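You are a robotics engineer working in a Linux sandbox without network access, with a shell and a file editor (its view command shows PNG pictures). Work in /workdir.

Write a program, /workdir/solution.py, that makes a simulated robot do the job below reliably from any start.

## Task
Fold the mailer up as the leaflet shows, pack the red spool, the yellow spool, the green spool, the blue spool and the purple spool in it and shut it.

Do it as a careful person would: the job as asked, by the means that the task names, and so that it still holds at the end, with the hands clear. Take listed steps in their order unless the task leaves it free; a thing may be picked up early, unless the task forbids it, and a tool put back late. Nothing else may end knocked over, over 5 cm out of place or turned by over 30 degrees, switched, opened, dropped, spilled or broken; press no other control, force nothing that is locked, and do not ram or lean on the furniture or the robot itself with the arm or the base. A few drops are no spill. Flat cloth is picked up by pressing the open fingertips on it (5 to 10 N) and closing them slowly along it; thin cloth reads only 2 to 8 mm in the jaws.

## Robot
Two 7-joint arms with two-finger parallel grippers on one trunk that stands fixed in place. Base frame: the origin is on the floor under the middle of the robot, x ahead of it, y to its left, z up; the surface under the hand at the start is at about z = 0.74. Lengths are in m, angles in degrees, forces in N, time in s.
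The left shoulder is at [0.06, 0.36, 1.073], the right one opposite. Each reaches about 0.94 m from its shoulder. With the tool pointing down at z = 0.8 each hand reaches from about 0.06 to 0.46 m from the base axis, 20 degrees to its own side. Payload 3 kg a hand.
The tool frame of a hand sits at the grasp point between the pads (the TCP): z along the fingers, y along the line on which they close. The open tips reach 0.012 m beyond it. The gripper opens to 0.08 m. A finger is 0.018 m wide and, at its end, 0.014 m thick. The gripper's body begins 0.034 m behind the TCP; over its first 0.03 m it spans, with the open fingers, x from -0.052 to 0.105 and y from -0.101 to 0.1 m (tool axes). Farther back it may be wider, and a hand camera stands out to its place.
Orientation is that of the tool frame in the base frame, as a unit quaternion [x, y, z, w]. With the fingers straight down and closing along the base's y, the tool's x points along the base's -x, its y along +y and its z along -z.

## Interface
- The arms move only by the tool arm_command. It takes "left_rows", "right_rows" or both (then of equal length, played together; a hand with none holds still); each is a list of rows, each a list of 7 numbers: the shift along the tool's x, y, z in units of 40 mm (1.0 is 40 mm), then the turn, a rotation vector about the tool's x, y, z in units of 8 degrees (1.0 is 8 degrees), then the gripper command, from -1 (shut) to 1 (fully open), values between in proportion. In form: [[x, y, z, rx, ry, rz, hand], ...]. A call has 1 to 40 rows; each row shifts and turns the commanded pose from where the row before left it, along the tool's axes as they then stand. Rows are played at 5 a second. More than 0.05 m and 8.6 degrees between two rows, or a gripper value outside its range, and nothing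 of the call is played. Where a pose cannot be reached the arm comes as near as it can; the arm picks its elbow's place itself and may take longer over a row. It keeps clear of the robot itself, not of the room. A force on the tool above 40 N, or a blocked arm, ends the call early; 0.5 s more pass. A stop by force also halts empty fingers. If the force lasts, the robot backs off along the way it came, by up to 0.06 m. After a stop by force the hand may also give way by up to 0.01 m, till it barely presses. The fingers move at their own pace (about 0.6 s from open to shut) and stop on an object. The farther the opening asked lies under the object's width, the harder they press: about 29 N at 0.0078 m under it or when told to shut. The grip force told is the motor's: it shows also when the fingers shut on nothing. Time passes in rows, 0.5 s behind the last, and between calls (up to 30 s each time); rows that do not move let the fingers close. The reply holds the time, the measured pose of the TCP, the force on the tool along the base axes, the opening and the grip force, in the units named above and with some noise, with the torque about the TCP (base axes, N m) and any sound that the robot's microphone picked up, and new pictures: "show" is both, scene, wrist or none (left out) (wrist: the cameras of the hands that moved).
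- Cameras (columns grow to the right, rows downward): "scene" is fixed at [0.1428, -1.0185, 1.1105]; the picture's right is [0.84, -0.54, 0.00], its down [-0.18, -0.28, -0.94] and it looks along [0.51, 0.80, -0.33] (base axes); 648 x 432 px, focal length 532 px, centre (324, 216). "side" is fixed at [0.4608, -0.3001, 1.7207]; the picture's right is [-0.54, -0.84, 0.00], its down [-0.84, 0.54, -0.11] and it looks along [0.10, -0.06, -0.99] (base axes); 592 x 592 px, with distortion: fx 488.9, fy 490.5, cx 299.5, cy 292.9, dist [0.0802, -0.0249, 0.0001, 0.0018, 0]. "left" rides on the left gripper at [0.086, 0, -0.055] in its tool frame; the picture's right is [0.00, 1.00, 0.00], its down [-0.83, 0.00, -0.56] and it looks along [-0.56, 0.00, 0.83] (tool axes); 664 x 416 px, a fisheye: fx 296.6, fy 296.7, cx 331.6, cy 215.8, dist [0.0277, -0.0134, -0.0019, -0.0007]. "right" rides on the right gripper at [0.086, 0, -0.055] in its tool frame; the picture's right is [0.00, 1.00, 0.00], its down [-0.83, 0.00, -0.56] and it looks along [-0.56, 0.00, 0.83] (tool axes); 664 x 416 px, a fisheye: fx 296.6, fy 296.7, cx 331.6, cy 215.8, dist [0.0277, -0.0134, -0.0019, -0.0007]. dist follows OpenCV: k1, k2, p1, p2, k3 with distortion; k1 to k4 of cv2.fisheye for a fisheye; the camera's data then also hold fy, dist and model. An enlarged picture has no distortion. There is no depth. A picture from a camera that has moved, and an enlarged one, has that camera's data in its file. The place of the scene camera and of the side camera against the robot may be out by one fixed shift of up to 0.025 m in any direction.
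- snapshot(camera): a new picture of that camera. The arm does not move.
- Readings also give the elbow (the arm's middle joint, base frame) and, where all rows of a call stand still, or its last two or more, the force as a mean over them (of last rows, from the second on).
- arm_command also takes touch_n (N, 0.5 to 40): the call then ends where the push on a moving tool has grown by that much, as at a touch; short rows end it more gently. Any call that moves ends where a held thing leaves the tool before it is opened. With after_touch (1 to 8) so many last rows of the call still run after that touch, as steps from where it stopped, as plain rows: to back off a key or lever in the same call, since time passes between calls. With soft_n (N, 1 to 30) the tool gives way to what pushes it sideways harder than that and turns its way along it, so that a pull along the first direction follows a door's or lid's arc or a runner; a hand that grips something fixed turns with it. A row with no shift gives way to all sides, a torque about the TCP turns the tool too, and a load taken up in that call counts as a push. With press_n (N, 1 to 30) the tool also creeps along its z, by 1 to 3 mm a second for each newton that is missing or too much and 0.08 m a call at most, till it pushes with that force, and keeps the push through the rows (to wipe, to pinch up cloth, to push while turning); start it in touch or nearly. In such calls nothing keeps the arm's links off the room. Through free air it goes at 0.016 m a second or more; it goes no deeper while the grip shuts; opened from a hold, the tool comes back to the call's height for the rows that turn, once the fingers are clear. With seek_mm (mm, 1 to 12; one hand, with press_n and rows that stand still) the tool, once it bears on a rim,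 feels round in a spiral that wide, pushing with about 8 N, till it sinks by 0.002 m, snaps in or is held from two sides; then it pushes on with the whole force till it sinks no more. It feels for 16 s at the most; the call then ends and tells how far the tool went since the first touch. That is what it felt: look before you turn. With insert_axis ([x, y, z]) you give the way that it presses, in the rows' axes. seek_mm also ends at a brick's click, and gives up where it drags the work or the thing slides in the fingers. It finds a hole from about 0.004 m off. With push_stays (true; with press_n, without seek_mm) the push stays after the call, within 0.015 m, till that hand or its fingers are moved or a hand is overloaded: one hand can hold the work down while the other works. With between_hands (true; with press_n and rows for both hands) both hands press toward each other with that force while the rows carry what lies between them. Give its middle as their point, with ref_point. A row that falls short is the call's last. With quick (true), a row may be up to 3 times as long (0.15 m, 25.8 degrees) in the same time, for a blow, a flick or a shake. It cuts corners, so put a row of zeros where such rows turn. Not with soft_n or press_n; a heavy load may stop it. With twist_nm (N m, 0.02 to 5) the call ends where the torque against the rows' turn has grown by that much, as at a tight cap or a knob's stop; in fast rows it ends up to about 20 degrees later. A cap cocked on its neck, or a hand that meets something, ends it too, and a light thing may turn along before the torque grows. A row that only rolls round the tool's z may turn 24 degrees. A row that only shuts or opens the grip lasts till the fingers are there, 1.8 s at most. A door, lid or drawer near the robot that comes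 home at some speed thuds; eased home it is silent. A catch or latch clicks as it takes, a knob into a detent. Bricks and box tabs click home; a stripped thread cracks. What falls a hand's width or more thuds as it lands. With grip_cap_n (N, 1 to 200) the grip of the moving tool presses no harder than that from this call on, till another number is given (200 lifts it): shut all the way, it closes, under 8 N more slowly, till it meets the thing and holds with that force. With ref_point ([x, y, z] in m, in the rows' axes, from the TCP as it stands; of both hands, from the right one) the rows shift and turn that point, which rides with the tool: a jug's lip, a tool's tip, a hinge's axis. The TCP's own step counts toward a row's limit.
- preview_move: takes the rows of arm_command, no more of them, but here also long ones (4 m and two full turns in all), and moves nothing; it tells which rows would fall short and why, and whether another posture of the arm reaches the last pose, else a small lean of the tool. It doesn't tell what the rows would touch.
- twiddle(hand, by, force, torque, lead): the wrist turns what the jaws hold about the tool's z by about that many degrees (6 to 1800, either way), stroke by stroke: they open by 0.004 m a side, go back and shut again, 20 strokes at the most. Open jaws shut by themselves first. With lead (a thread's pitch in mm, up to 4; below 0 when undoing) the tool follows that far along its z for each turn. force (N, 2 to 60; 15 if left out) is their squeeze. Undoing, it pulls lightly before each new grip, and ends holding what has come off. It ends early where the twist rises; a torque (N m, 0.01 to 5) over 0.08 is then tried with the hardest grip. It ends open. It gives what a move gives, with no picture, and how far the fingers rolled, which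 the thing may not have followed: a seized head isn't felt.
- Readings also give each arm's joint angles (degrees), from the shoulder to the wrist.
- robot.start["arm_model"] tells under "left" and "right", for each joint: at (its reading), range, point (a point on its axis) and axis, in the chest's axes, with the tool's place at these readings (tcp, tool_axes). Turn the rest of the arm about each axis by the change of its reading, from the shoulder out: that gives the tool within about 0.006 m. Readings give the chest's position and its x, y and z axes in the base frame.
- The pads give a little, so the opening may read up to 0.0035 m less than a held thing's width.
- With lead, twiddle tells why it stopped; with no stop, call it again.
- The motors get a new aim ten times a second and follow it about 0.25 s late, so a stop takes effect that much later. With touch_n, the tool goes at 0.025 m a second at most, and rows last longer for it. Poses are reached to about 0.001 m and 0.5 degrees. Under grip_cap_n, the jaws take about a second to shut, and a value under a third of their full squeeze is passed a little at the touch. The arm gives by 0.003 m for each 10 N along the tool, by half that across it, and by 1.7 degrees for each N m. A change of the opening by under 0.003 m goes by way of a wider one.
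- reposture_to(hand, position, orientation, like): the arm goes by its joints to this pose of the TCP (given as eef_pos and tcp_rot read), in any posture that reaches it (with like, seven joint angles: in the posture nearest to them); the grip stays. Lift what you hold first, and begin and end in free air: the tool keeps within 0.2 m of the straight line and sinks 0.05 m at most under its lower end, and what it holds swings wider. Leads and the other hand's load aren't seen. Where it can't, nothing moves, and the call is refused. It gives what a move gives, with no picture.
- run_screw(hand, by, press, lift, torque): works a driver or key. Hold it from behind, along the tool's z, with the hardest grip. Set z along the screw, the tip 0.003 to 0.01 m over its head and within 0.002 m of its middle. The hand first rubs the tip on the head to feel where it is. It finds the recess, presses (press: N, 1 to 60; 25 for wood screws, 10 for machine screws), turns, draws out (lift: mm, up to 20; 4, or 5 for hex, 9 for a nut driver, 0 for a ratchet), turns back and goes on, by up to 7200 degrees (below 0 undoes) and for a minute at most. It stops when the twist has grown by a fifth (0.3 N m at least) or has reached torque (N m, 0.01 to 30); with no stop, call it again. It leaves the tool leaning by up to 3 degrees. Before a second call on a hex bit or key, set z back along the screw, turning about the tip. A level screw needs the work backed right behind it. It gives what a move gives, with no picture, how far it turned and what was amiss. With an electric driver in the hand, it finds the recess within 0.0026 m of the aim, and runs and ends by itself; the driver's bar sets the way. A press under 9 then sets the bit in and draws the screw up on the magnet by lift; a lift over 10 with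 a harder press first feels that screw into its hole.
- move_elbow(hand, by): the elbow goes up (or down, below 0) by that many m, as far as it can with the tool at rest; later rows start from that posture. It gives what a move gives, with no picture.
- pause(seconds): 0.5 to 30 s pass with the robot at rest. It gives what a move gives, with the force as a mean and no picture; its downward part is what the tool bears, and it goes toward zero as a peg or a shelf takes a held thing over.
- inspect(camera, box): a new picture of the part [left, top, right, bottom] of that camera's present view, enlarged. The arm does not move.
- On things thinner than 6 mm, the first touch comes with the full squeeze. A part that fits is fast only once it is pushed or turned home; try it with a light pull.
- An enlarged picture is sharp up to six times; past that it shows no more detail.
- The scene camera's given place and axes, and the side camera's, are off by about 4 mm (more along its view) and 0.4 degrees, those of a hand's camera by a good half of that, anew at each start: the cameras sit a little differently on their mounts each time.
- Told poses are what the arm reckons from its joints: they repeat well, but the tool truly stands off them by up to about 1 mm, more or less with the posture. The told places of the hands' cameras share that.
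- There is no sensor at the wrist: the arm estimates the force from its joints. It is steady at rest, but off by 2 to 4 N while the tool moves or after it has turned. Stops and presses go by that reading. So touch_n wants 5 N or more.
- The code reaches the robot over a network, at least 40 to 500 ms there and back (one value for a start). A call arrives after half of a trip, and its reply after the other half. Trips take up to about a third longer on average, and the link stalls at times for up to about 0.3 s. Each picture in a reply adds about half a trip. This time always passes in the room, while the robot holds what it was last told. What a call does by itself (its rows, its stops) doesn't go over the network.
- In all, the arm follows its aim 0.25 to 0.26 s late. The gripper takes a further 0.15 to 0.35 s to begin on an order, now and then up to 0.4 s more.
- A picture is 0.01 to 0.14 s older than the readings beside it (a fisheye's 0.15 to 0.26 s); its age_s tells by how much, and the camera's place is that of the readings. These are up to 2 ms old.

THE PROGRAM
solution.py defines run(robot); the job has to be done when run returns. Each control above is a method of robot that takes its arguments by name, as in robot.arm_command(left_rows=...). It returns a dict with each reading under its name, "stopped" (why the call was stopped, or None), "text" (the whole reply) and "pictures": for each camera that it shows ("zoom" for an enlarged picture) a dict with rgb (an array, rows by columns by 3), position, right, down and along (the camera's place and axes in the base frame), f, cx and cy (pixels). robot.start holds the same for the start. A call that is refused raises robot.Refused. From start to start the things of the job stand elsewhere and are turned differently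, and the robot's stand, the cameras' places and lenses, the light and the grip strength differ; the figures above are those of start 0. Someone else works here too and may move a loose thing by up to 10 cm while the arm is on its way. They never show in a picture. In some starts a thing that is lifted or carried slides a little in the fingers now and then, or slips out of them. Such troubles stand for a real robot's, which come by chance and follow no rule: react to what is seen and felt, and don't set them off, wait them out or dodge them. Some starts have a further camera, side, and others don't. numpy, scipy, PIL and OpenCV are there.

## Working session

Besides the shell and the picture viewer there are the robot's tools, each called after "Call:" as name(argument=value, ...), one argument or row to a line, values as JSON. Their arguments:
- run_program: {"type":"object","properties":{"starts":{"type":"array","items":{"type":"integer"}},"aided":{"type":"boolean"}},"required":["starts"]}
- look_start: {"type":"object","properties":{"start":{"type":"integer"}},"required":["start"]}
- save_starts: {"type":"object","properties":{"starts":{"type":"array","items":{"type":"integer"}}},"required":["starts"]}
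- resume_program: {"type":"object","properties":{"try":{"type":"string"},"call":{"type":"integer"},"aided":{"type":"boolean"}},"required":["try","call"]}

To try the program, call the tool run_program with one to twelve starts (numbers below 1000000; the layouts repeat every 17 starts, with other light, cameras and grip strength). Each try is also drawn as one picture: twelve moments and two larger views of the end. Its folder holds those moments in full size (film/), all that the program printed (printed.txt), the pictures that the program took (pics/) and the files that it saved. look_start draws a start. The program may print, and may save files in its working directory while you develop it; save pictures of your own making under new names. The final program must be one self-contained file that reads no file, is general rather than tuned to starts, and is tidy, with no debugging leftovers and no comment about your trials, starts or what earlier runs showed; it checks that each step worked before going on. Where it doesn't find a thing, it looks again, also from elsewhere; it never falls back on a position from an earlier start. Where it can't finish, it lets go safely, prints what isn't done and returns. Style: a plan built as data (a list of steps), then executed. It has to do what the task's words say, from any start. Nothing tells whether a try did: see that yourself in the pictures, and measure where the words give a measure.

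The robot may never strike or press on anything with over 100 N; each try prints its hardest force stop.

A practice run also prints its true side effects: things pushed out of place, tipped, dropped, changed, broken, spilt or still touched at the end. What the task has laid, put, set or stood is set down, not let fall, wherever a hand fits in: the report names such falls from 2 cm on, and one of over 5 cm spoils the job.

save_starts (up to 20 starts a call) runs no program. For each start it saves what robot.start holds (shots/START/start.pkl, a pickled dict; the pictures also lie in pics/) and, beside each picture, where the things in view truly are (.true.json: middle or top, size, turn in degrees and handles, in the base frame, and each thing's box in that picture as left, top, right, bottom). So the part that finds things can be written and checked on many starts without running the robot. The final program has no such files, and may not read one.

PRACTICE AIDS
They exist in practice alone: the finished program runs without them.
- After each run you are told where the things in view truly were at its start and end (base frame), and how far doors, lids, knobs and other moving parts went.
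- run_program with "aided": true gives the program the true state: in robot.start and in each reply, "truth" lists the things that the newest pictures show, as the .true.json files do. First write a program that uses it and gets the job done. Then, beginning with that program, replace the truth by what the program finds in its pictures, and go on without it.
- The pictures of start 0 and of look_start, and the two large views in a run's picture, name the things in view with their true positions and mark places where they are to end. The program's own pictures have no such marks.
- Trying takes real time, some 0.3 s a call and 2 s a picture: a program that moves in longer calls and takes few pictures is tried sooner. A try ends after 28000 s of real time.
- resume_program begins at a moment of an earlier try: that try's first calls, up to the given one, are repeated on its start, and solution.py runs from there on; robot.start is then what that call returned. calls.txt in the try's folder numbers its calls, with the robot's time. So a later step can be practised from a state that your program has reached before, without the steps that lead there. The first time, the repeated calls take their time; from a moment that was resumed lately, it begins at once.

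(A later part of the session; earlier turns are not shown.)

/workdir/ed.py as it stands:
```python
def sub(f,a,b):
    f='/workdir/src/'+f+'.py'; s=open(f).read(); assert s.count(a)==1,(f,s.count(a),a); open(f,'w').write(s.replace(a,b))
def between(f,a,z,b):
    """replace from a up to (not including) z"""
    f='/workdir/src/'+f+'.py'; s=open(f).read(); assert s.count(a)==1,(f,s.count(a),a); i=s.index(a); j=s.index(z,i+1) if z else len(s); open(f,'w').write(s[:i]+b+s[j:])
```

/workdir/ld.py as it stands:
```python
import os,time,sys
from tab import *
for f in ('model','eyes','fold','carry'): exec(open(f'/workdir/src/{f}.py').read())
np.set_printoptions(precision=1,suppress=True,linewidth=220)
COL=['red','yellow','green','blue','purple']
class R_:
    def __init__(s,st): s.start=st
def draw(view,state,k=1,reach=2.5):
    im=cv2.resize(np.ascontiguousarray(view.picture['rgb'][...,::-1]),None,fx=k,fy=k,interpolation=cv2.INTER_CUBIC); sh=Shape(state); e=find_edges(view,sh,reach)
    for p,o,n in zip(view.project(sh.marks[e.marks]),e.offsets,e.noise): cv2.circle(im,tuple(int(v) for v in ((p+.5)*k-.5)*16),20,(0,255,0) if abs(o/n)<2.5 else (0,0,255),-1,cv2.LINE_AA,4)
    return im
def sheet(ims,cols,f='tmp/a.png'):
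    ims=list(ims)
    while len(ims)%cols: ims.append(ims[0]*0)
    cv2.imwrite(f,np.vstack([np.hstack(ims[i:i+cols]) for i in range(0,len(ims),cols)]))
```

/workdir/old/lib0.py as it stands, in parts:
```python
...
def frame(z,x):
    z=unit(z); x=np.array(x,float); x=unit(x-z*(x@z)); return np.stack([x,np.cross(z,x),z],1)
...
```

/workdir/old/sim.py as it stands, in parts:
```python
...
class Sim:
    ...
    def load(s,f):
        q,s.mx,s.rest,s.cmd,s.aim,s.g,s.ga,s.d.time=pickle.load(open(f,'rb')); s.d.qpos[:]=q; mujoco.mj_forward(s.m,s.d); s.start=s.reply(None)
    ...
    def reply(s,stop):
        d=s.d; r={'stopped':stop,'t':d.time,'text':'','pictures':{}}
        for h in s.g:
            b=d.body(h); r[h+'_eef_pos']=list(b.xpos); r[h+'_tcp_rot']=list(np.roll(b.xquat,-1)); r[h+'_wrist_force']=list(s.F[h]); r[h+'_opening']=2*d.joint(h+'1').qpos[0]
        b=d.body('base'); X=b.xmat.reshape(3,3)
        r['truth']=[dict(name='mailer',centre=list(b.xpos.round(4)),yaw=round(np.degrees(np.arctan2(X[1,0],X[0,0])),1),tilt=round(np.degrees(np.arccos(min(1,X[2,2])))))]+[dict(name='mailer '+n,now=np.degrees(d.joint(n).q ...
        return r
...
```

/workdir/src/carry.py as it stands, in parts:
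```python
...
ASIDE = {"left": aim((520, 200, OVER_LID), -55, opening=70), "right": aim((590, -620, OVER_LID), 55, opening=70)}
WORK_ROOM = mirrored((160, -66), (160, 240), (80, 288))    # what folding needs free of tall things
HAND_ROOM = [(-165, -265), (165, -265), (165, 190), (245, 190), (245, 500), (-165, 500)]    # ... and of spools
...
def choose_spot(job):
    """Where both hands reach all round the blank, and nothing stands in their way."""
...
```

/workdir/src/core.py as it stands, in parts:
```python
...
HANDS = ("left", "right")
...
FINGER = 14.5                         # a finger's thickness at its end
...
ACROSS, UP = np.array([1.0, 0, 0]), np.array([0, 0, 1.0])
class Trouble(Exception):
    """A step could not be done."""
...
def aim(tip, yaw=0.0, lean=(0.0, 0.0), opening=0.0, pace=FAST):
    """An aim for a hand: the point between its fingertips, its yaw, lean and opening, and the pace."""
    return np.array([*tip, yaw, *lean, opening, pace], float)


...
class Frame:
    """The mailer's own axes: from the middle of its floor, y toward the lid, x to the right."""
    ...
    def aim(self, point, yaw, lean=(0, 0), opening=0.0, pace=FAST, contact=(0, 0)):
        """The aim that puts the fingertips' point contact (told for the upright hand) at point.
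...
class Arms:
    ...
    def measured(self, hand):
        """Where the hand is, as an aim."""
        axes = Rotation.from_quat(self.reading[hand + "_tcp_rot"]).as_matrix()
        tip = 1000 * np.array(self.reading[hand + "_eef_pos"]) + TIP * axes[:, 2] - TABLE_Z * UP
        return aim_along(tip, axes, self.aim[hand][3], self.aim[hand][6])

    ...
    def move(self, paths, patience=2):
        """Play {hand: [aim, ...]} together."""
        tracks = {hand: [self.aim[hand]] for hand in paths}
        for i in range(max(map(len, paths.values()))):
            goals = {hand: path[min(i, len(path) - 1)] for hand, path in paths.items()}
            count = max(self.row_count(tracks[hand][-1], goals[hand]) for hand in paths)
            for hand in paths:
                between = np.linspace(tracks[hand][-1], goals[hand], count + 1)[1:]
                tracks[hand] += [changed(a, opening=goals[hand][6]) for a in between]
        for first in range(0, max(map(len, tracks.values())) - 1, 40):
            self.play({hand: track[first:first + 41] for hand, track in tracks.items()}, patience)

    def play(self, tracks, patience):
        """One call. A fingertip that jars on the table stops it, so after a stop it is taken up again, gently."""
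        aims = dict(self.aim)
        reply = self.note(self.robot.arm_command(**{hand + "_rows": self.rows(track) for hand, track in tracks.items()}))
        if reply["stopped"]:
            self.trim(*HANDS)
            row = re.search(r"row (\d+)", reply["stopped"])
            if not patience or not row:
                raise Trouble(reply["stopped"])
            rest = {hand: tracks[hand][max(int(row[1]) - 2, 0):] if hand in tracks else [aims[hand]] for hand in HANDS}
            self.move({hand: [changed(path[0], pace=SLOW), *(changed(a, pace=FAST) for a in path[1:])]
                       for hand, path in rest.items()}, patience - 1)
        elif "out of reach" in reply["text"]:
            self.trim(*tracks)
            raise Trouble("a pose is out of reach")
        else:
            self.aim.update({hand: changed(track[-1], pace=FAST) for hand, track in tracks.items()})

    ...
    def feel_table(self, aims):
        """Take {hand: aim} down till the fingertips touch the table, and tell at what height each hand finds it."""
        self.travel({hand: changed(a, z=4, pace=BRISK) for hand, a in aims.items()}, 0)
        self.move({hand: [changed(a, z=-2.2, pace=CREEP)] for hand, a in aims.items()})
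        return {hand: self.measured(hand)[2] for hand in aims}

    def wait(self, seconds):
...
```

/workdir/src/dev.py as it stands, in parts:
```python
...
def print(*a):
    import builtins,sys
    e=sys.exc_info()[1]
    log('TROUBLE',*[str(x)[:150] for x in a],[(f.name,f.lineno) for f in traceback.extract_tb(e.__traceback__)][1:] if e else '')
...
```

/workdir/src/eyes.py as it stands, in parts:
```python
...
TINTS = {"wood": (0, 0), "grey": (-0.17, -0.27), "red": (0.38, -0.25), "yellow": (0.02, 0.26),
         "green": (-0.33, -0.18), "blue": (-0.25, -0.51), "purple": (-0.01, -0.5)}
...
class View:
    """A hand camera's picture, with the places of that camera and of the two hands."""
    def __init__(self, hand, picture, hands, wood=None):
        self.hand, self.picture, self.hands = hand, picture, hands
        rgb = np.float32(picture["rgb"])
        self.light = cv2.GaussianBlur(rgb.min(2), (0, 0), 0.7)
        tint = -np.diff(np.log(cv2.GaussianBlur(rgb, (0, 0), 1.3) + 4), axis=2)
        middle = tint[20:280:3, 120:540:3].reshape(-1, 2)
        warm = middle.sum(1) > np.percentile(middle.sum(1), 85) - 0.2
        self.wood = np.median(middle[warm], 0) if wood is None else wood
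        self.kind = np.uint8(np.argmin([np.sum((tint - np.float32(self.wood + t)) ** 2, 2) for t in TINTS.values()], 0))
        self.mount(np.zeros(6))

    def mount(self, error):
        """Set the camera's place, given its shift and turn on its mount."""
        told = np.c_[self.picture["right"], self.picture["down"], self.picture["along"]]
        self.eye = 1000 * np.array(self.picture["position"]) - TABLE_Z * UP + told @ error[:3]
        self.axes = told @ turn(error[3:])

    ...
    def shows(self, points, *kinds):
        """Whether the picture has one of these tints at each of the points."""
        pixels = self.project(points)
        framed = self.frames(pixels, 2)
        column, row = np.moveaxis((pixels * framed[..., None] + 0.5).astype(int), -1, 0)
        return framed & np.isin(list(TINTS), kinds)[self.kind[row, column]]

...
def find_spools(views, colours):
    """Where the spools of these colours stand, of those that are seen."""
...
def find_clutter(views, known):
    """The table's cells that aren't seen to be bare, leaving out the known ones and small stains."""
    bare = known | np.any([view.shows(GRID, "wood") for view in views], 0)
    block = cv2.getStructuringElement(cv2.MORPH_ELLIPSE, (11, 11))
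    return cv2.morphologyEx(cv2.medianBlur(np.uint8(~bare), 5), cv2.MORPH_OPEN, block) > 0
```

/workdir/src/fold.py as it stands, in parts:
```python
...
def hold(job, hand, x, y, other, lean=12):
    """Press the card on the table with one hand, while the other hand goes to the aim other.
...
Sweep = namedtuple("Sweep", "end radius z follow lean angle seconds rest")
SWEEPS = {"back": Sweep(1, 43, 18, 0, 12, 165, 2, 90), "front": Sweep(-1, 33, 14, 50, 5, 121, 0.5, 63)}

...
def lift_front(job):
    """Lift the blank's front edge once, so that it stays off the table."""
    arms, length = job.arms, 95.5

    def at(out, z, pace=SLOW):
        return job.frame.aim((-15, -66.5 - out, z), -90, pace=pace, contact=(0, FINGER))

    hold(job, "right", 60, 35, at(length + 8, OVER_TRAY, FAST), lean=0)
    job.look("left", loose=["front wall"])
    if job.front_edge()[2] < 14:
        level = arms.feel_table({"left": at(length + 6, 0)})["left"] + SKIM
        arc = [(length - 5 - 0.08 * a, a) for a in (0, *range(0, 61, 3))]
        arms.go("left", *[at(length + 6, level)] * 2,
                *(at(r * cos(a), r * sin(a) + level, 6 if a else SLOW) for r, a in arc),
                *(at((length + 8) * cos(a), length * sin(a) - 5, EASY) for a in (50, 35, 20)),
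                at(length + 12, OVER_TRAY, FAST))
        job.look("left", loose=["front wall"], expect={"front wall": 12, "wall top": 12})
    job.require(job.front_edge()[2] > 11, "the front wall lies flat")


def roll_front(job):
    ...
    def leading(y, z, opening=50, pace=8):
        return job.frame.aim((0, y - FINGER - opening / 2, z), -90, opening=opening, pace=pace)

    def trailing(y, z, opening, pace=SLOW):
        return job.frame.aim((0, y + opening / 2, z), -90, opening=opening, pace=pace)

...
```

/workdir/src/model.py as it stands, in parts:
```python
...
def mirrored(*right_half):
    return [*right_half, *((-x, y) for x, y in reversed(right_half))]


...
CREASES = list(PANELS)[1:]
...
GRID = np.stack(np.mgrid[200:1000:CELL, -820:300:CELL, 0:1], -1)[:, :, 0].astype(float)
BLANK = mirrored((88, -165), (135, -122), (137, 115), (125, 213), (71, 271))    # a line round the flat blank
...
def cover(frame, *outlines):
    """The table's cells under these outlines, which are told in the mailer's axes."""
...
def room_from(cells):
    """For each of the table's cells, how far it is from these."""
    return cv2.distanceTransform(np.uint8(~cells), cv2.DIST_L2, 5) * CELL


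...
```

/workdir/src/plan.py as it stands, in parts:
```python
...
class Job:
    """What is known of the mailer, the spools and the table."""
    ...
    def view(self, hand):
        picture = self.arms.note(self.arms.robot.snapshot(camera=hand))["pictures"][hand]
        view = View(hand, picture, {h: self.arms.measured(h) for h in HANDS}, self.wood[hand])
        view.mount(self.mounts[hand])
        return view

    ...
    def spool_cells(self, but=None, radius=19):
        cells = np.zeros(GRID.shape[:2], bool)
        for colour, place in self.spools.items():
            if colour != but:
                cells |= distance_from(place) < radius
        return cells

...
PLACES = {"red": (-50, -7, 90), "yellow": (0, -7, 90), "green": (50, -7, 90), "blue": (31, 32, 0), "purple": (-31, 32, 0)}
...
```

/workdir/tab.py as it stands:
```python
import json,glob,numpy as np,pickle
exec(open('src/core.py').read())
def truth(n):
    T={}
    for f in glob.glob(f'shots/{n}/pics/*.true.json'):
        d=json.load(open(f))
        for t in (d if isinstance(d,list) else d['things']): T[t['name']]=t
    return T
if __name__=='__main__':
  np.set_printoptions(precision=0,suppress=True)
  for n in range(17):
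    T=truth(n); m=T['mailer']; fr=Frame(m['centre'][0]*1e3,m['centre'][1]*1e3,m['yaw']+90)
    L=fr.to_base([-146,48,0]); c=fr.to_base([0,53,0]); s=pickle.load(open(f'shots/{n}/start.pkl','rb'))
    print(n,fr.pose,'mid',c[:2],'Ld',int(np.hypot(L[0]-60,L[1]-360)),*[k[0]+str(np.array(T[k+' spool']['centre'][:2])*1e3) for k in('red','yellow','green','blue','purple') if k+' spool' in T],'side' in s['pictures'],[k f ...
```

Call:
run_program(
  starts=[20,26,31],
  aided=true,
)

```text
start 20: the program ran to its end; ended at 273 s after 143 calls; force stops 0; side effects: none; picture: runs/046_start20/film.png
truly, at the start (base frame, m): mailer middle [0.465, -0.346, 0.741], turned -106.0 degrees; red spool middle [0.54, -0.533, 0.751], turned -97.0 degrees; mailer inside top [0.467, -0.346, 0.743], turned -106.0 degrees; yellow spool middle [0.314, -0.585, 0.751], turned -159.0 degrees; green spool middle [0.464, -0.546, 0.751], turned -172.0 degrees; blue spool middle [0.618, -0.138, 0.751], turned 69.0 degrees; purple spool middle [0.477, -0.128, 0.751], turned -146.0 degrees; mailer right side middle [0.433, -0.456, 0.741], turned to 0.0 degrees (shut 90.0, open 0.0); mailer right back ear middle [0.519, -0.48, 0.741], turned to 0.0 degrees (shut 90.0, open 0.0); mailer right front ear middle [0.345, -0.43, 0.741], turned to -0.0 degrees (shut 90.0, open 0.0); mailer left front ear middle [0.409, -0.211, 0.741], turned to -0.0 degrees (shut 90.0, open 0.0); mailer left side middle [0.497, -0.236, 0.741], turned to 0.0 degrees (shut 90.0, open 0.0); mailer right lid wing middle [0.605, -0.494, 0.741], turned to 0.0 degrees (shut 90.0, open 0.0); mailer back wall middle [0.551, -0.371, 0.741], turned to -0.0 degrees (shut 90.0, open 0.0); mailer front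 wall middle [0.379, -0.321, 0.741], turned to -0.0 degrees (shut 90.0, open 0.0); mailer wall top middle [0.355, -0.314, 0.741], turned to -0.0 degrees (shut 90.0, open 0.0)
truly, at the end (base frame, m): mailer middle [0.526, -0.239, 0.742], turned -94.0 degrees; red spool middle [0.541, -0.557, 0.751], turned -98.0 degrees; mailer inside top [0.528, -0.239, 0.743], turned -94.0 degrees; yellow spool middle [0.314, -0.585, 0.751], turned -159.0 degrees; green spool middle [0.464, -0.546, 0.751], turned -172.0 degrees; blue spool middle [0.617, -0.06, 0.751], turned 69.0 degrees; purple spool middle [0.501, -0.069, 0.751], turned -146.0 degrees; folded blue t-shirt middle [0.686, 0.116, 0.77], turned -89.0 degrees; folded yellow t-shirt middle [0.691, 0.122, 0.75], turned -91.0 degrees; mailer right side middle [0.52, -0.335, 0.764], turned to 77.8 degrees (shut 90.0, open 0.0); mailer right lid wing middle [0.695, -0.354, 0.742], turned to 0.0 degrees (shut 90.0, open 0.0); mailer right back ear middle [0.585, -0.314, 0.769], turned to 89.2 degrees (shut 90.0, open 0.0); mailer left side middle [0.533, -0.143, 0.764], turned to 78.9 degrees (shut 90.0, open 0.0); mailer right front ear middle [0.446, -0.305, 0.769], turned to 63.0 degrees (shut 90.0, open 0.0); mailer left front ear middle [0.458, -0.164, 0.769], turned to 68.1 degrees (shut 90.0, open 0.0); mailer left back ear middle [0.594, -0.172, 0.768], turned to 89.9 degrees (shut 90.0, open 0.0)
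truly, parts that move: mailer right side turns from 90 (shut) to 0 (open) degrees: 0 at the start, -0.2 to 137.6 on the way, 77.8 at the end; mailer right back ear turns from 90 (shut) to 0 (open) degrees: 0 at the start, -6.6 to 160.3 on the way, 89.2 at the end; mailer right front ear turns from 90 (shut) to 0 (open) degrees: -0 at the start, -6.6 to 128.4 on the way, 63 at the end; mailer left front ear turns from 90 (shut) to 0 (open) degrees: -0 at the start, -6.7 to 129.1 on the way, 68.1 at the end; mailer left side turns from 90 (shut) to 0 (open) degrees: 0 at the start, -0.2 to 137.7 on the way, 78.9 at the end; mailer right lid wing turns from 90 (shut) to 0 (open) degrees: 0 at the start, 0 to 0 on the way, 0 at the end; mailer back wall turns from 90 (shut) to 0 (open) degrees: -0 at the start, -0.2 to 2.9 on the way, 2.9 at the end; mailer front wall turns from 90 (shut) to 0 (open) degrees: -0 at the start, -0 to 22.9 on the way, 11.7 at the end

start 26: the program ran to its end; ended at 261 s after 136 calls; force stops 0; side effects: none; picture: runs/046_start26/film.png
truly, at the start (base frame, m): mailer middle [0.538, -0.371, 0.741], turned -69.0 degrees; red spool middle [0.544, -0.568, 0.751], turned -3.0 degrees; mailer inside top [0.539, -0.371, 0.743], turned -69.0 degrees; yellow spool middle [0.657, -0.544, 0.751], turned -110.0 degrees; green spool middle [0.42, -0.554, 0.751], turned 93.0 degrees; blue spool middle [0.515, -0.116, 0.751], turned 23.0 degrees; purple spool middle [0.619, -0.074, 0.751], turned -94.0 degrees; mailer inner wall middle [0.406, -0.421, 0.741], turned to 0.0 degrees (shut 90.0, open 0.0); mailer wall top middle [0.43, -0.412, 0.741], turned to -0.0 degrees (shut 90.0, open 0.0); mailer front wall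 middle [0.454, -0.403, 0.741], turned to -0.0 degrees (shut 90.0, open 0.0); mailer right front ear middle [0.492, -0.51, 0.741], turned to -0.0 degrees (shut 90.0, open 0.0); mailer right side middle [0.578, -0.478, 0.741], turned to 0.0 degrees (shut 90.0, open 0.0); mailer left front ear middle [0.412, -0.297, 0.741], turned to -0.0 degrees (shut 90.0, open 0.0); mailer left side middle [0.497, -0.264, 0.741], turned to 0.0 degrees (shut 90.0, open 0.0); mailer back wall middle [0.621, -0.34, 0.741], turned to -0.0 degrees (shut 90.0, open 0.0); mailer right back ear middle [0.661, -0.447, 0.741], turned to 0.0 degrees (shut 90.0, open 0.0)
truly, at the end (base frame, m): mailer middle [0.543, -0.198, 0.741], turned -84.0 degrees; red spool middle [0.544, -0.568, 0.751], turned -3.0 degrees; mailer inside top [0.545, -0.198, 0.743], turned -84.0 degrees; yellow spool middle [0.657, -0.544, 0.751], turned -110.0 degrees; green spool middle [0.42, -0.554, 0.751], turned 93.0 degrees; blue spool middle [0.521, 0.015, 0.751], turned 23.0 degrees; purple spool middle [0.609, 0.023, 0.751], turned -94.0 degrees; folded blue t-shirt middle [0.786, 0.116, 0.77], turned -89.0 degrees; folded yellow t-shirt middle [0.791, 0.122, 0.75], turned -91.0 degrees; mailer left side middle [0.533, -0.103, 0.764], turned to 79.8 degrees (shut 90.0, open 0.0); mailer left back ear middle [0.599, -0.122, 0.768], turned to 89.8 degrees (shut 90.0, open 0.0); mailer right side middle [0.553, -0.294, 0.764], turned to 77.9 degrees (shut 90.0, open 0.0); mailer left front ear middle [0.462, -0.137, 0.768], turned to 67.6 degrees (shut 90.0, open 0.0); mailer left lid wing middle [0.707, -0.077, 0.742], turned to 0.0 degrees (shut 90.0, open 0.0); dobby lag middle [0.285, -0.77, 0.747], turned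 -180.0 degrees; mailer right back ear middle [0.614, -0.263, 0.769], turned to 89.0 degrees (shut 90.0, open 0.0)
truly, parts that move: mailer inner wall turns from 90 (shut) to 0 (open) degrees: 0 at the start, 0 to 12.8 on the way, 1.2 at the end; mailer wall top turns from 90 (shut) to 0 (open) degrees: -0 at the start, -0 to 14.2 on the way, 1.1 at the end; mailer front wall turns from 90 (shut) to 0 (open) degrees: -0 at the start, -0 to 24.6 on the way, 9 at the end; mailer right front ear turns from 90 (shut) to 0 (open) degrees: -0 at the start, -8.2 to 128.2 on the way, 60.4 at the end; mailer right side turns from 90 (shut) to 0 (open) degrees: 0 at the start, -0.1 to 138.4 on the way, 77.9 at the end; mailer left front ear turns from 90 (shut) to 0 (open) degrees: -0 at the start, -7.7 to 129.4 on the way, 67.6 at the end; mailer left side turns from 90 (shut) to 0 (open) degrees: 0 at the start, -0.1 to 138.2 on the way, 79.8 at the end; mailer back wall turns from 90 (shut) to 0 (open) degrees: -0 at the start, -0.2 to 0.2 on the way, 0 at the end

start 31: the program ran to its end; ended at 339 s after 158 calls; force stops 3, the hardest at 52 N; side effects: none; picture: runs/046_start31/film.png
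truly, at the start (base frame, m): mailer middle [0.518, -0.468, 0.741], turned -58.0 degrees; red spool middle [0.35, -0.667, 0.751], turned 98.0 degrees; mailer inside top [0.519, -0.467, 0.743], turned -58.0 degrees; yellow spool middle [0.599, -0.631, 0.751], turned -66.0 degrees; green spool middle [0.665, -0.657, 0.751], turned -23.0 degrees; blue spool middle [0.525, -0.258, 0.751], turned 160.0 degrees; purple spool middle [0.599, -0.19, 0.751], turned 155.0 degrees; folded blue t-shirt middle [0.736, -0.034, 0.77], turned -89.0 degrees; folded yellow t-shirt middle [0.741, -0.028, 0.75], turned -91.0 degrees; mailer wall top middle [0.42, -0.529, 0.741], turned to -0.0 degrees (shut 90.0, open 0.0); mailer inner wall middle [0.399, -0.543, 0.741], turned to 0.0 degrees (shut 90.0, open 0.0); mailer front wall middle [0.442, -0.515, 0.741], turned to -0.0 degrees (shut 90.0, open 0.0); mailer left front ear middle [0.379, -0.42, 0.741], turned to -0.0 degrees (shut 90.0, open 0.0); mailer right front ear middle [0.501, -0.613, 0.741], turned to -0.0 degrees (shut 90.0, open 0.0); mailer left side middle [0.457, -0.371, 0.741], turned to 0.0 degrees (shut 90.0, open 0.0); mailer right side middle [0.578, -0.564, 0.741], turned to 0.0 degrees (shut 90.0, open 0.0)
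truly, at the end (base frame, m): mailer middle [0.434, -0.265, 0.742], turned -71.0 degrees; red spool middle [0.35, -0.667, 0.751], turned 98.0 degrees; mailer inside top [0.436, -0.264, 0.743], turned -71.0 degrees; yellow spool middle [0.599, -0.631, 0.751], turned -66.0 degrees; green spool middle [0.665, -0.657, 0.751], turned -23.0 degrees; blue spool middle [0.524, -0.027, 0.751], turned 161.0 degrees; purple spool middle [0.598, -0.038, 0.751], turned 154.0 degrees; mailer right side middle [0.465, -0.355, 0.764], turned to 79.5 degrees (shut 90.0, open 0.0); mailer right back ear middle [0.516, -0.312, 0.768], turned to 90.5 degrees (shut 90.0, open 0.0); folded blue t-shirt middle [0.739, -0.034, 0.77], turned -90.0 degrees; folded yellow t-shirt middle [0.743, -0.028, 0.75], turned -92.0 degrees; mailer left lid wing middle [0.568, -0.11, 0.742], turned to 0.2 degrees (shut 90.0, open 0.0); mailer right front ear middle [0.389, -0.352, 0.769], turned to 74.3 degrees (shut 90.0, open 0.0); mailer right lid wing middle [0.634, -0.307, 0.742], turned to -0.0 degrees (shut 90.0, open 0.0); leaflet middle [0.909, -0.411, 0.873], turned -95.0 degrees; mailer left back ear middle [0.472, -0.177, 0.768], turned to 89.4 degrees (shut 90.0, open 0.0)
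truly, parts that move: mailer wall top turns from 90 (shut) to 0 (open) degrees: -0 at the start, -0 to 59.9 on the way, 42.4 at the end; mailer inner wall turns from 90 (shut) to 0 (open) degrees: 0 at the start, -1.3 to 20.6 on the way, 12.3 at the end; mailer front wall turns from 90 (shut) to 0 (open) degrees: -0 at the start, -0 to 95.4 on the way, 24 at the end; mailer left front ear turns from 90 (shut) to 0 (open) degrees: -0 at the start, -8.9 to 129.1 on the way, 70.4 at the end; mailer right front ear turns from 90 (shut) to 0 (open) degrees: -0 at the start, -7 to 128.3 on the way, 74.3 at the end; mailer left side turns from 90 (shut) to 0 (open) degrees: 0 at the start, -0.1 to 138.7 on the way, 79.8 at the end; mailer right side turns from 90 (shut) to 0 (open) degrees: 0 at the start, -0.2 to 137.8 on the way, 79.5 at the end; mailer back wall turns from 90 (shut) to 0 (open) degrees: -0 at the start, -0.4 to 0.2 on the way, -0.2 at the end
```

```bash
cd /workdir; ./tr 046 2 6
```

```text
== 046_start20
 TEXT left hand : row 18 (row 18: the arm would meet the other arm; short by 0.005 m and 0.0 degrees)
 .105 201s 463,-282,4 fw17 wt14 iw13 lfe68 rs78 rfe68 t0 | [-16 -160 47] F[-4 -10 -1] o0 j-8 | [51 35 3] F[2 -1 25] o0 j-73
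TROUBLE Couldn't lift the front wall: a pose is out of reach [('lift_front', 650), ('go', 182), ('move', 161), ('play', 177)]
 TEXT left hand : row 16 (row 16: the arm would meet the other arm; short by 0.005 m and 0.0 degrees)
 .122 232s 467,-282,4 fw16 wt10 iw9 lfe68 rs78 rfe68 t0 | [-15 -164 40] F[-6 -9 -2] o0 j-12 | [51 34 3] F[2 -2 25] o0 j-71
TROUBLE Couldn't lift the front wall: a pose is out of reach [('lift_front', 650), ('go', 182), ('move', 161), ('play', 177)]
== 046_start26
 TEXT left hand : row 18 (row 18: the arm would meet the other arm; short by 0.004 m and 0.0 degrees)
 .98 188s 503,-200,8 fw18 wt14 iw13 lfe68 rs80 rfe68 t0 | [-14 -158 46] F[-3 -11 1] o0 j-7 | [53 35 3] F[1 -2 20] o0 j-68
TROUBLE Couldn't lift the front wall: a pose is out of reach [('lift_front', 650), ('go', 182), ('move', 161), ('play', 177)]
 TEXT left hand : row 17 (row 17: the arm would meet the other arm; short by 0.005 m and 0.0 degrees)
 .115 219s 521,-199,7 fw18 wt10 iw8 lfe68 rs80 rfe60 t0 | [-16 -162 42] F[-2 -10 -0] o0 j-10 | [50 34 3] F[-1 3 18] o0 j-66
TROUBLE Couldn't lift the front wall: a pose is out of reach [('lift_front', 650), ('go', 182), ('move', 161), ('play', 177)]
== 046_start31
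 TEXT left hand : row 24 (row 24: the arm would meet the other arm; short by 0.005 m and 0.0 degrees)
 .104 222s 504,-250,0 fw28 wt25 iw14 lfe69 rs80 rfe69 t0 | [-15 -140 68] F[-1 -6 -3] o0 j-13 | [52 36 4] F[6 4 20] o0 j-70
TROUBLE Couldn't lift the front wall: a pose is out of reach [('lift_front', 650), ('go', 182), ('move', 161), ('play', 177)]
 .126 270s 516,-254,0 fw94 wt55 iw17 lfe116 rs79 rfe115 t0 | [2 -62 57] F[0 -1 -2] o38 j-20 | [64 93 6] F[5 4 1] o0 j-68
 .127 273s 517,-254,0 wt60 iw21 lfe107 rs83 rfe107 t0 | [2 -59 54] F[-1 -1 0] o32 j-19 | [64 92 6] F[4 4 1] o0 j-68
TROUBLE Couldn't roll the inner wall over: stopped in row 8 (left hand): the force on the tool passed its limit at 52 N [('roll_front', 678), ('go', 182), ('move', 161), ('play', 173), ('move', 161), ('play', 173), ('move', 161), 
```

```bash
cd /workdir && ./lg 046_start26 | sed -n '/^ .98 /,/^ .115 /p' | grep '^ \.' | cut -c1-135 | sed -n '8,14p'; cat > lk.py <<'E'
exec(open("ld.py").read())
exec(open('src/plan.py').read())
AB={k:''.join(w[0] for w in k.split()) for k in CREASES}
def recs(run):
    f=open(sorted(glob.glob(f'runs/{run}*'))[-1]+'/looks.pkl','rb'); out=[]
    while True:
        try: out.append(pickle.load(f))
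        except EOFError: return out
def V(r):
    p=dict(r['picture']); p['rgb']=cv2.imdecode(p['rgb'],1); v=View(r['hand'],p,r['hands'],r['wood']); v.mount(r['mount']); return v
PAL=np.uint8([(40,70,110),(200,200,200),(0,0,255),(0,255,255),(0,200,0),(255,0,0),(255,0,200)])
def bgr(v): return np.ascontiguousarray(v.picture['rgb'][...,::-1])
def sh(st): return ' '.join(f"{AB[k]}{v:.0f}" for k,v in zip(CREASES,st[3:]) if abs(v)>1.5)
E
cat > t5.py <<'E'
exec(open("lk.py").read())
R=recs('046_start31')[:4]; vs=[V(r) for r in R]
r=[r for r in recs('041_start19') if r['hand']=='right'][2]; v=V(r)
sheet([bgr(vs[2]),PAL[vs[2].kind],bgr(v),PAL[v.kind]],2)
E
python3 t5.py
```

```text
 .109 208s 518,-199,7 fw4 ls80 lfe68 rs80 rfe60 t0 | [-148 0 66] F[1 -3 0] o0 j-8 | [51 34 31] F[-1 -0 -0] o0 j-56
 .110 210s 518,-199,7 fw4 lfe68 rs80 rfe60 t0 | [-16 -186 64] F[0 -4 0] o0 j-10 | [51 36 7] F[-3 -1 1] o0 j-65
 .111 212s 519,-199,7 fw4 lfe68 rs80 rfe60 t0 | [-17 -186 65] F[1 -3 -0] o0 j-10 | [50 34 3] F[-2 -5 20] o0 j-65
 .113 214s 519,-199,7 fw4 lfe68 rs80 rfe60 t0 | [-15 -182 5] F[-0 -4 0] o0 j-11 | [50 34 3] F[-2 -5 20] o0 j-65
 .114 215s 519,-199,7 fw4 lfe68 rs80 rfe60 t0 | [-15 -183 -2] F[-1 -2 -1] o0 j-12 | [50 34 3] F[-2 -5 20] o0 j-65
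 .115 219s 521,-199,7 fw18 wt10 iw8 lfe68 rs80 rfe60 t0 | [-16 -162 42] F[-2 -10 -0] o0 j-10 | [50 34 3] F[-1 3 18] o0 j-66
```

View /workdir/tmp/a.png

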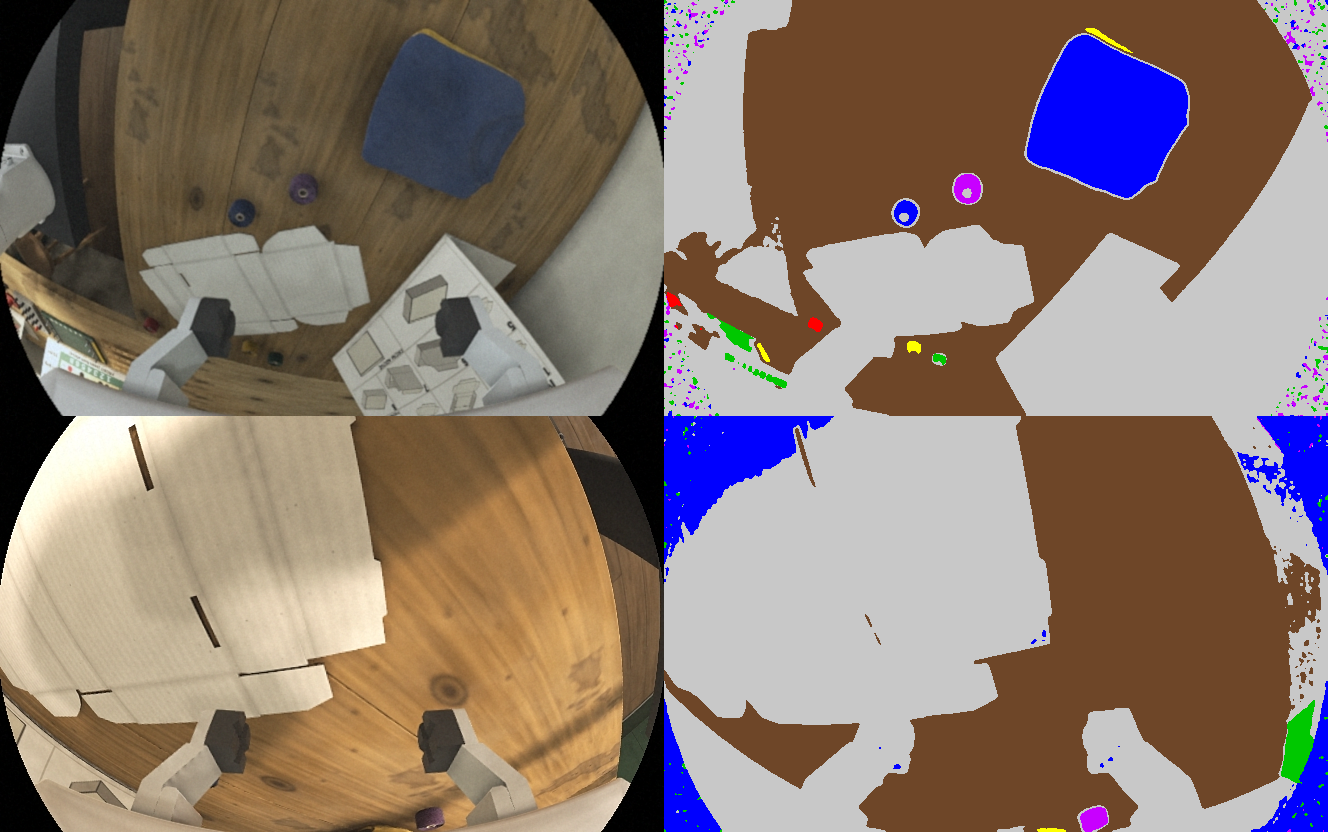

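```bash
cd /workdir && ./lg 046_start26 | sed -n '/^ .96 /,/^ .109 /p' | grep '^ \.' | cut -c1-135 | sed -n '2,9p'
```

```text
 .97 184s 502,-201,8 lfe68 rs80 rfe68 t0 | [-15 -182 -3] F[0 -3 0] o0 j-8 | [52 36 3] F[1 -5 21] o0 j-67
 .98 188s 503,-200,8 fw18 wt14 iw13 lfe68 rs80 rfe68 t0 | [-14 -158 46] F[-3 -11 1] o0 j-7 | [53 35 3] F[1 -2 20] o0 j-68
 .99 190s 503,-200,8 fw18 wt14 iw13 lfe68 rs80 rfe68 t0 | [-14 -157 46] F[-2 -10 0] o0 j-7 | [53 36 3] F[0 -2 20] o0 j-68
 .100 192s 518,-199,7 fw4 lfe68 rs80 rfe60 t0 | [-12 -170 46] F[0 -4 -1] o0 j-7 | [52 19 74] F[-1 -0 -1] o0 j-57
 .101 196s 518,-199,7 fw4 ls80 lfe68 rs80 rfe60 t0 | [-12 -170 46] F[1 -4 -0] o0 j-7 | [427 18 213] F[-3 -1 0] o70 j-35
 .102 199s 518,-199,7 ls80 lfe68 rs80 t0 | [-397 52 213] F[2 -2 0] o70 j-0 | [427 19 213] F[-3 -0 1] o70 j-35
 .103 202s 518,-199,7 fw4 ls80 lfe68 rs80 rfe60 t0 | [-167 -48 291] F[-0 -2 -1] o80 j-0 | [238 -117 290] F[-2 0 -0] o80 j-33
 .108 206s 518,-199,7 fw4 ls80 lfe68 rs80 rfe60 t0 | [-148 0 65] F[-0 -4 0] o0 j-8 | [51 34 32] F[-1 -1 0] o0 j-44
```

```bash
cd /workdir && python3 - <<'E'
from ed import *
sub('eyes','''        self.mount(np.zeros(6))
''','''        self.kind[self.light > 165] = list(TINTS).index("grey")    # glare has no tint
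        self.mount(np.zeros(6))
''')
E
cat > t5.py <<'E'
exec(open("lk.py").read())
ims=[]
for run in ('046_start31','041_start19','046_start20','046_start26'):
    R=recs(run)[:4]; vs=[V(r) for r in R]; job=Job.__new__(Job); job.frame=Frame(*R[0]['truth'][:3]); job.spools=find_spools(vs,PLACES)
    job.cluttered=find_clutter(vs,(room_from(cover(job.frame, BLANK)) < 6) | job.spool_cells(radius=30)); s=choose_spot(job); print(s.pose)
    im=np.full((*GRID.shape[:2],3),220,'u1'); im[job.cluttered]=(0,0,200); im[cover(job.frame,BLANK)]=(150,220,150); im[job.spool_cells()]=(0,150,255); c=cover(s,WORK_ROOM); im[c]=im[c]*.7
    ims.append(np.ascontiguousarray(im[::-1,::-1]))
sheet(ims,4)
E
python3 t5.py; ./lg 046_start31 | grep spot; python3 -c "
from tab import *
print(truth(14)['folded blue t-shirt'],truth(14)['folded yellow t-shirt'],truth(14)['leaflet'])" | cut -c1-700
```

```text
[ 500. -250.    0.]
[ 500. -240.    4.]
[ 450. -180.   12.]
[ 500. -200.    8.]
 spot [500 -250 0]Traceback (most recent call last):
  File "<string>", line 3, in <module>
    print(truth(14)['folded blue t-shirt'],truth(14)['folded yellow t-shirt'],truth(14)['leaflet'])
          ~~~~~~~~~^^^^^^^^^^^^^^^^^^^^^^^
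KeyError: 'folded blue t-shirt'
```

View /workdir/tmp/a.png

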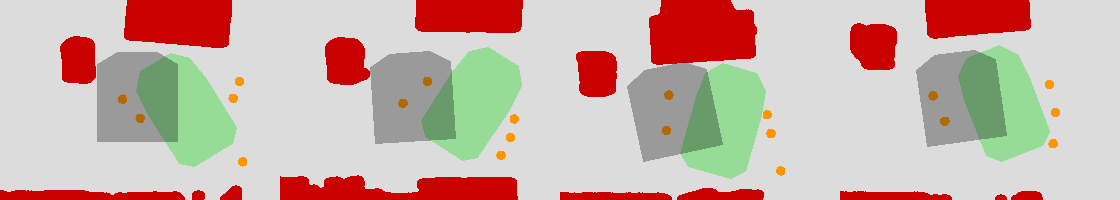

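```bash
cd /workdir && python3 - <<'E'
from ed import *
sub('eyes','''    bare = known | np.any([view.shows(GRID, "wood") for view in views], 0)
''','''    bare = known | np.all([np.any([view.shows(GRID + z * UP, "wood") for view in views], 0) for z in (0, 28)], 0)
''')
sub('carry','mirrored((160, -66), (160, 240), (80, 288))','mirrored((155, -66), (155, 232), (80, 276))')
sub('fold','job.frame.aim((-15, -66.5 - out, z)','job.frame.aim((-20, -66.5 - out, z)')
sub('fold','hold(job, "right", 60, 35,','hold(job, "right", 76, 33,')
sub('fold','job.frame.aim((0, y - FINGER - opening / 2, z)','job.frame.aim((-6, y - FINGER - opening / 2, z)')
sub('fold','job.frame.aim((0, y + opening / 2, z)','job.frame.aim((-6, y + opening / 2, z)')
sub('fold','Sweep(-1, 33, 14, 50, 5, 121, 0.5, 63)','Sweep(-1, 33, 14, 50, 5, 105, 0.5, 57)')
sub('core','''        return {hand: self.measured(hand)[2] for hand in aims}
''','''        levels = {hand: self.measured(hand)[2] for hand in aims}
        return {hand: level if level > -1.4 else 0.3 for hand, level in levels.items()}    # else it is past the edge
''')
sub('core','''            if not patience or not row:
                raise Trouble(reply["stopped"])
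            rest = {hand: tracks[hand][max(int(row[1]) - 2, 0):] if hand in tracks else [aims[hand]] for hand in HANDS}
''','''            rest = {hand: [aims[hand]] for hand in HANDS if hand not in tracks}
            if patience and row:
                rest.update({hand: track[max(int(row[1]) - 2, 0):] for hand, track in tracks.items()})
''')
sub('core','''                       for hand, path in rest.items()}, patience - 1)
''','''                       for hand, path in rest.items()}, max(patience - 1, 0))
            if not (patience and row):
                raise Trouble(reply["stopped"])
''')
sub('core','for i in range(max(map(len, paths.values()))):','for i in range(max(map(len, paths.values()), default=0)):')
sub('core','max(map(len, tracks.values())) - 1, 40)','max(map(len, tracks.values()), default=0) - 1, 40)')
E
python3 t5.py; ./mk; cat > v1.py <<'E'
# replay looks offline
exec(open("lk.py").read())
def groups(run):
    G={}
    for r in recs(run):
        if r['look']: G.setdefault(r['look'][0],[]).append(r)
    return G
E
./lg 046_start31 | grep -E 'look|##' | cut -c1-100 | tail -n 22
```

```text
[ 480. -290.    4.]
[ 500. -250.    4.]
[ 460. -300.    4.]
[ 500. -200.    8.]
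 look48 r 0.96 err [1.8 1.3 0.2] 504,-250,0 
 look55 r 0.78 err [1.8 0.3 0.6] 505,-251,1 rs77
## fold the left side up 55 112
 look60 l 0.91 err [2 -1.1 0.2] 505,-251,0 rs80
 look67 l 0.79 err [2.5 0.9 -0.3] 506,-250,-0 ls77 rs80
## fold the left ears in 67 142
 look71 l 0.92 err [1.6 0.9 -0 ] 505,-250,-0 ls77 rs81
 look82 l r 0.81 err [1.4 -0.8 0.2] 505,-251,0 ls78 lfe63 rs83
## fold the right ears in 82 173
 look86 r 0.95 err [2.1 0.5 0.1] 506,-249,0 ls80 lfe70 rs76
 look97 l r 0.85 err [2.9 1.5 -0 ] 507,-250,-0 ls76 lfe69 rs78 rfe63
## lift the front wall 97 205
 look101 l 0.93 err [2 0.9 0 ] 505,-249,0 ls80 lfe69 rs78 rfe69
 look113 l r 0.73 err [3.4 0.4 -0.3] 507,-250,-0 ls83 lfe71 rs82 rbe97 rfe68
 look117 l 0.96 err [0.8 1.2 -0.2] 505,-249,-0 fw6 wt11 ls80 lfe69 rs80 rfe69
## roll the inner wall over 117 248
 look121 l 0.99 err [-0 1.5 -0.1] 504,-248,-0 fw7 wt12 ls81 lfe69 rs84 rfe69
 look124 l r 0.77 err [1.2 -0.9 0.6] 506,-251,1 fw82 wt45 iw11 ls72 rs79
 look136 l r 0.54 err [-8.6 0.9 0 ] 510,-252,-1 fw68 wt20 iw6 ls82 lfe100 rs82 rbe80 rfe102
 look141 l 0.06 err [84.3 26.9 -21.1] 517,-254,-1 fw47 wt29 iw6 ls80 lfe80 rs77 rfe80
 look151 l r 0.85 err [2.7 0.2 0.4] 435,-285,21 fw28 wt26 iw6 ls83 lfe78 rs83 rfe77
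## take the hands away 154 327
```

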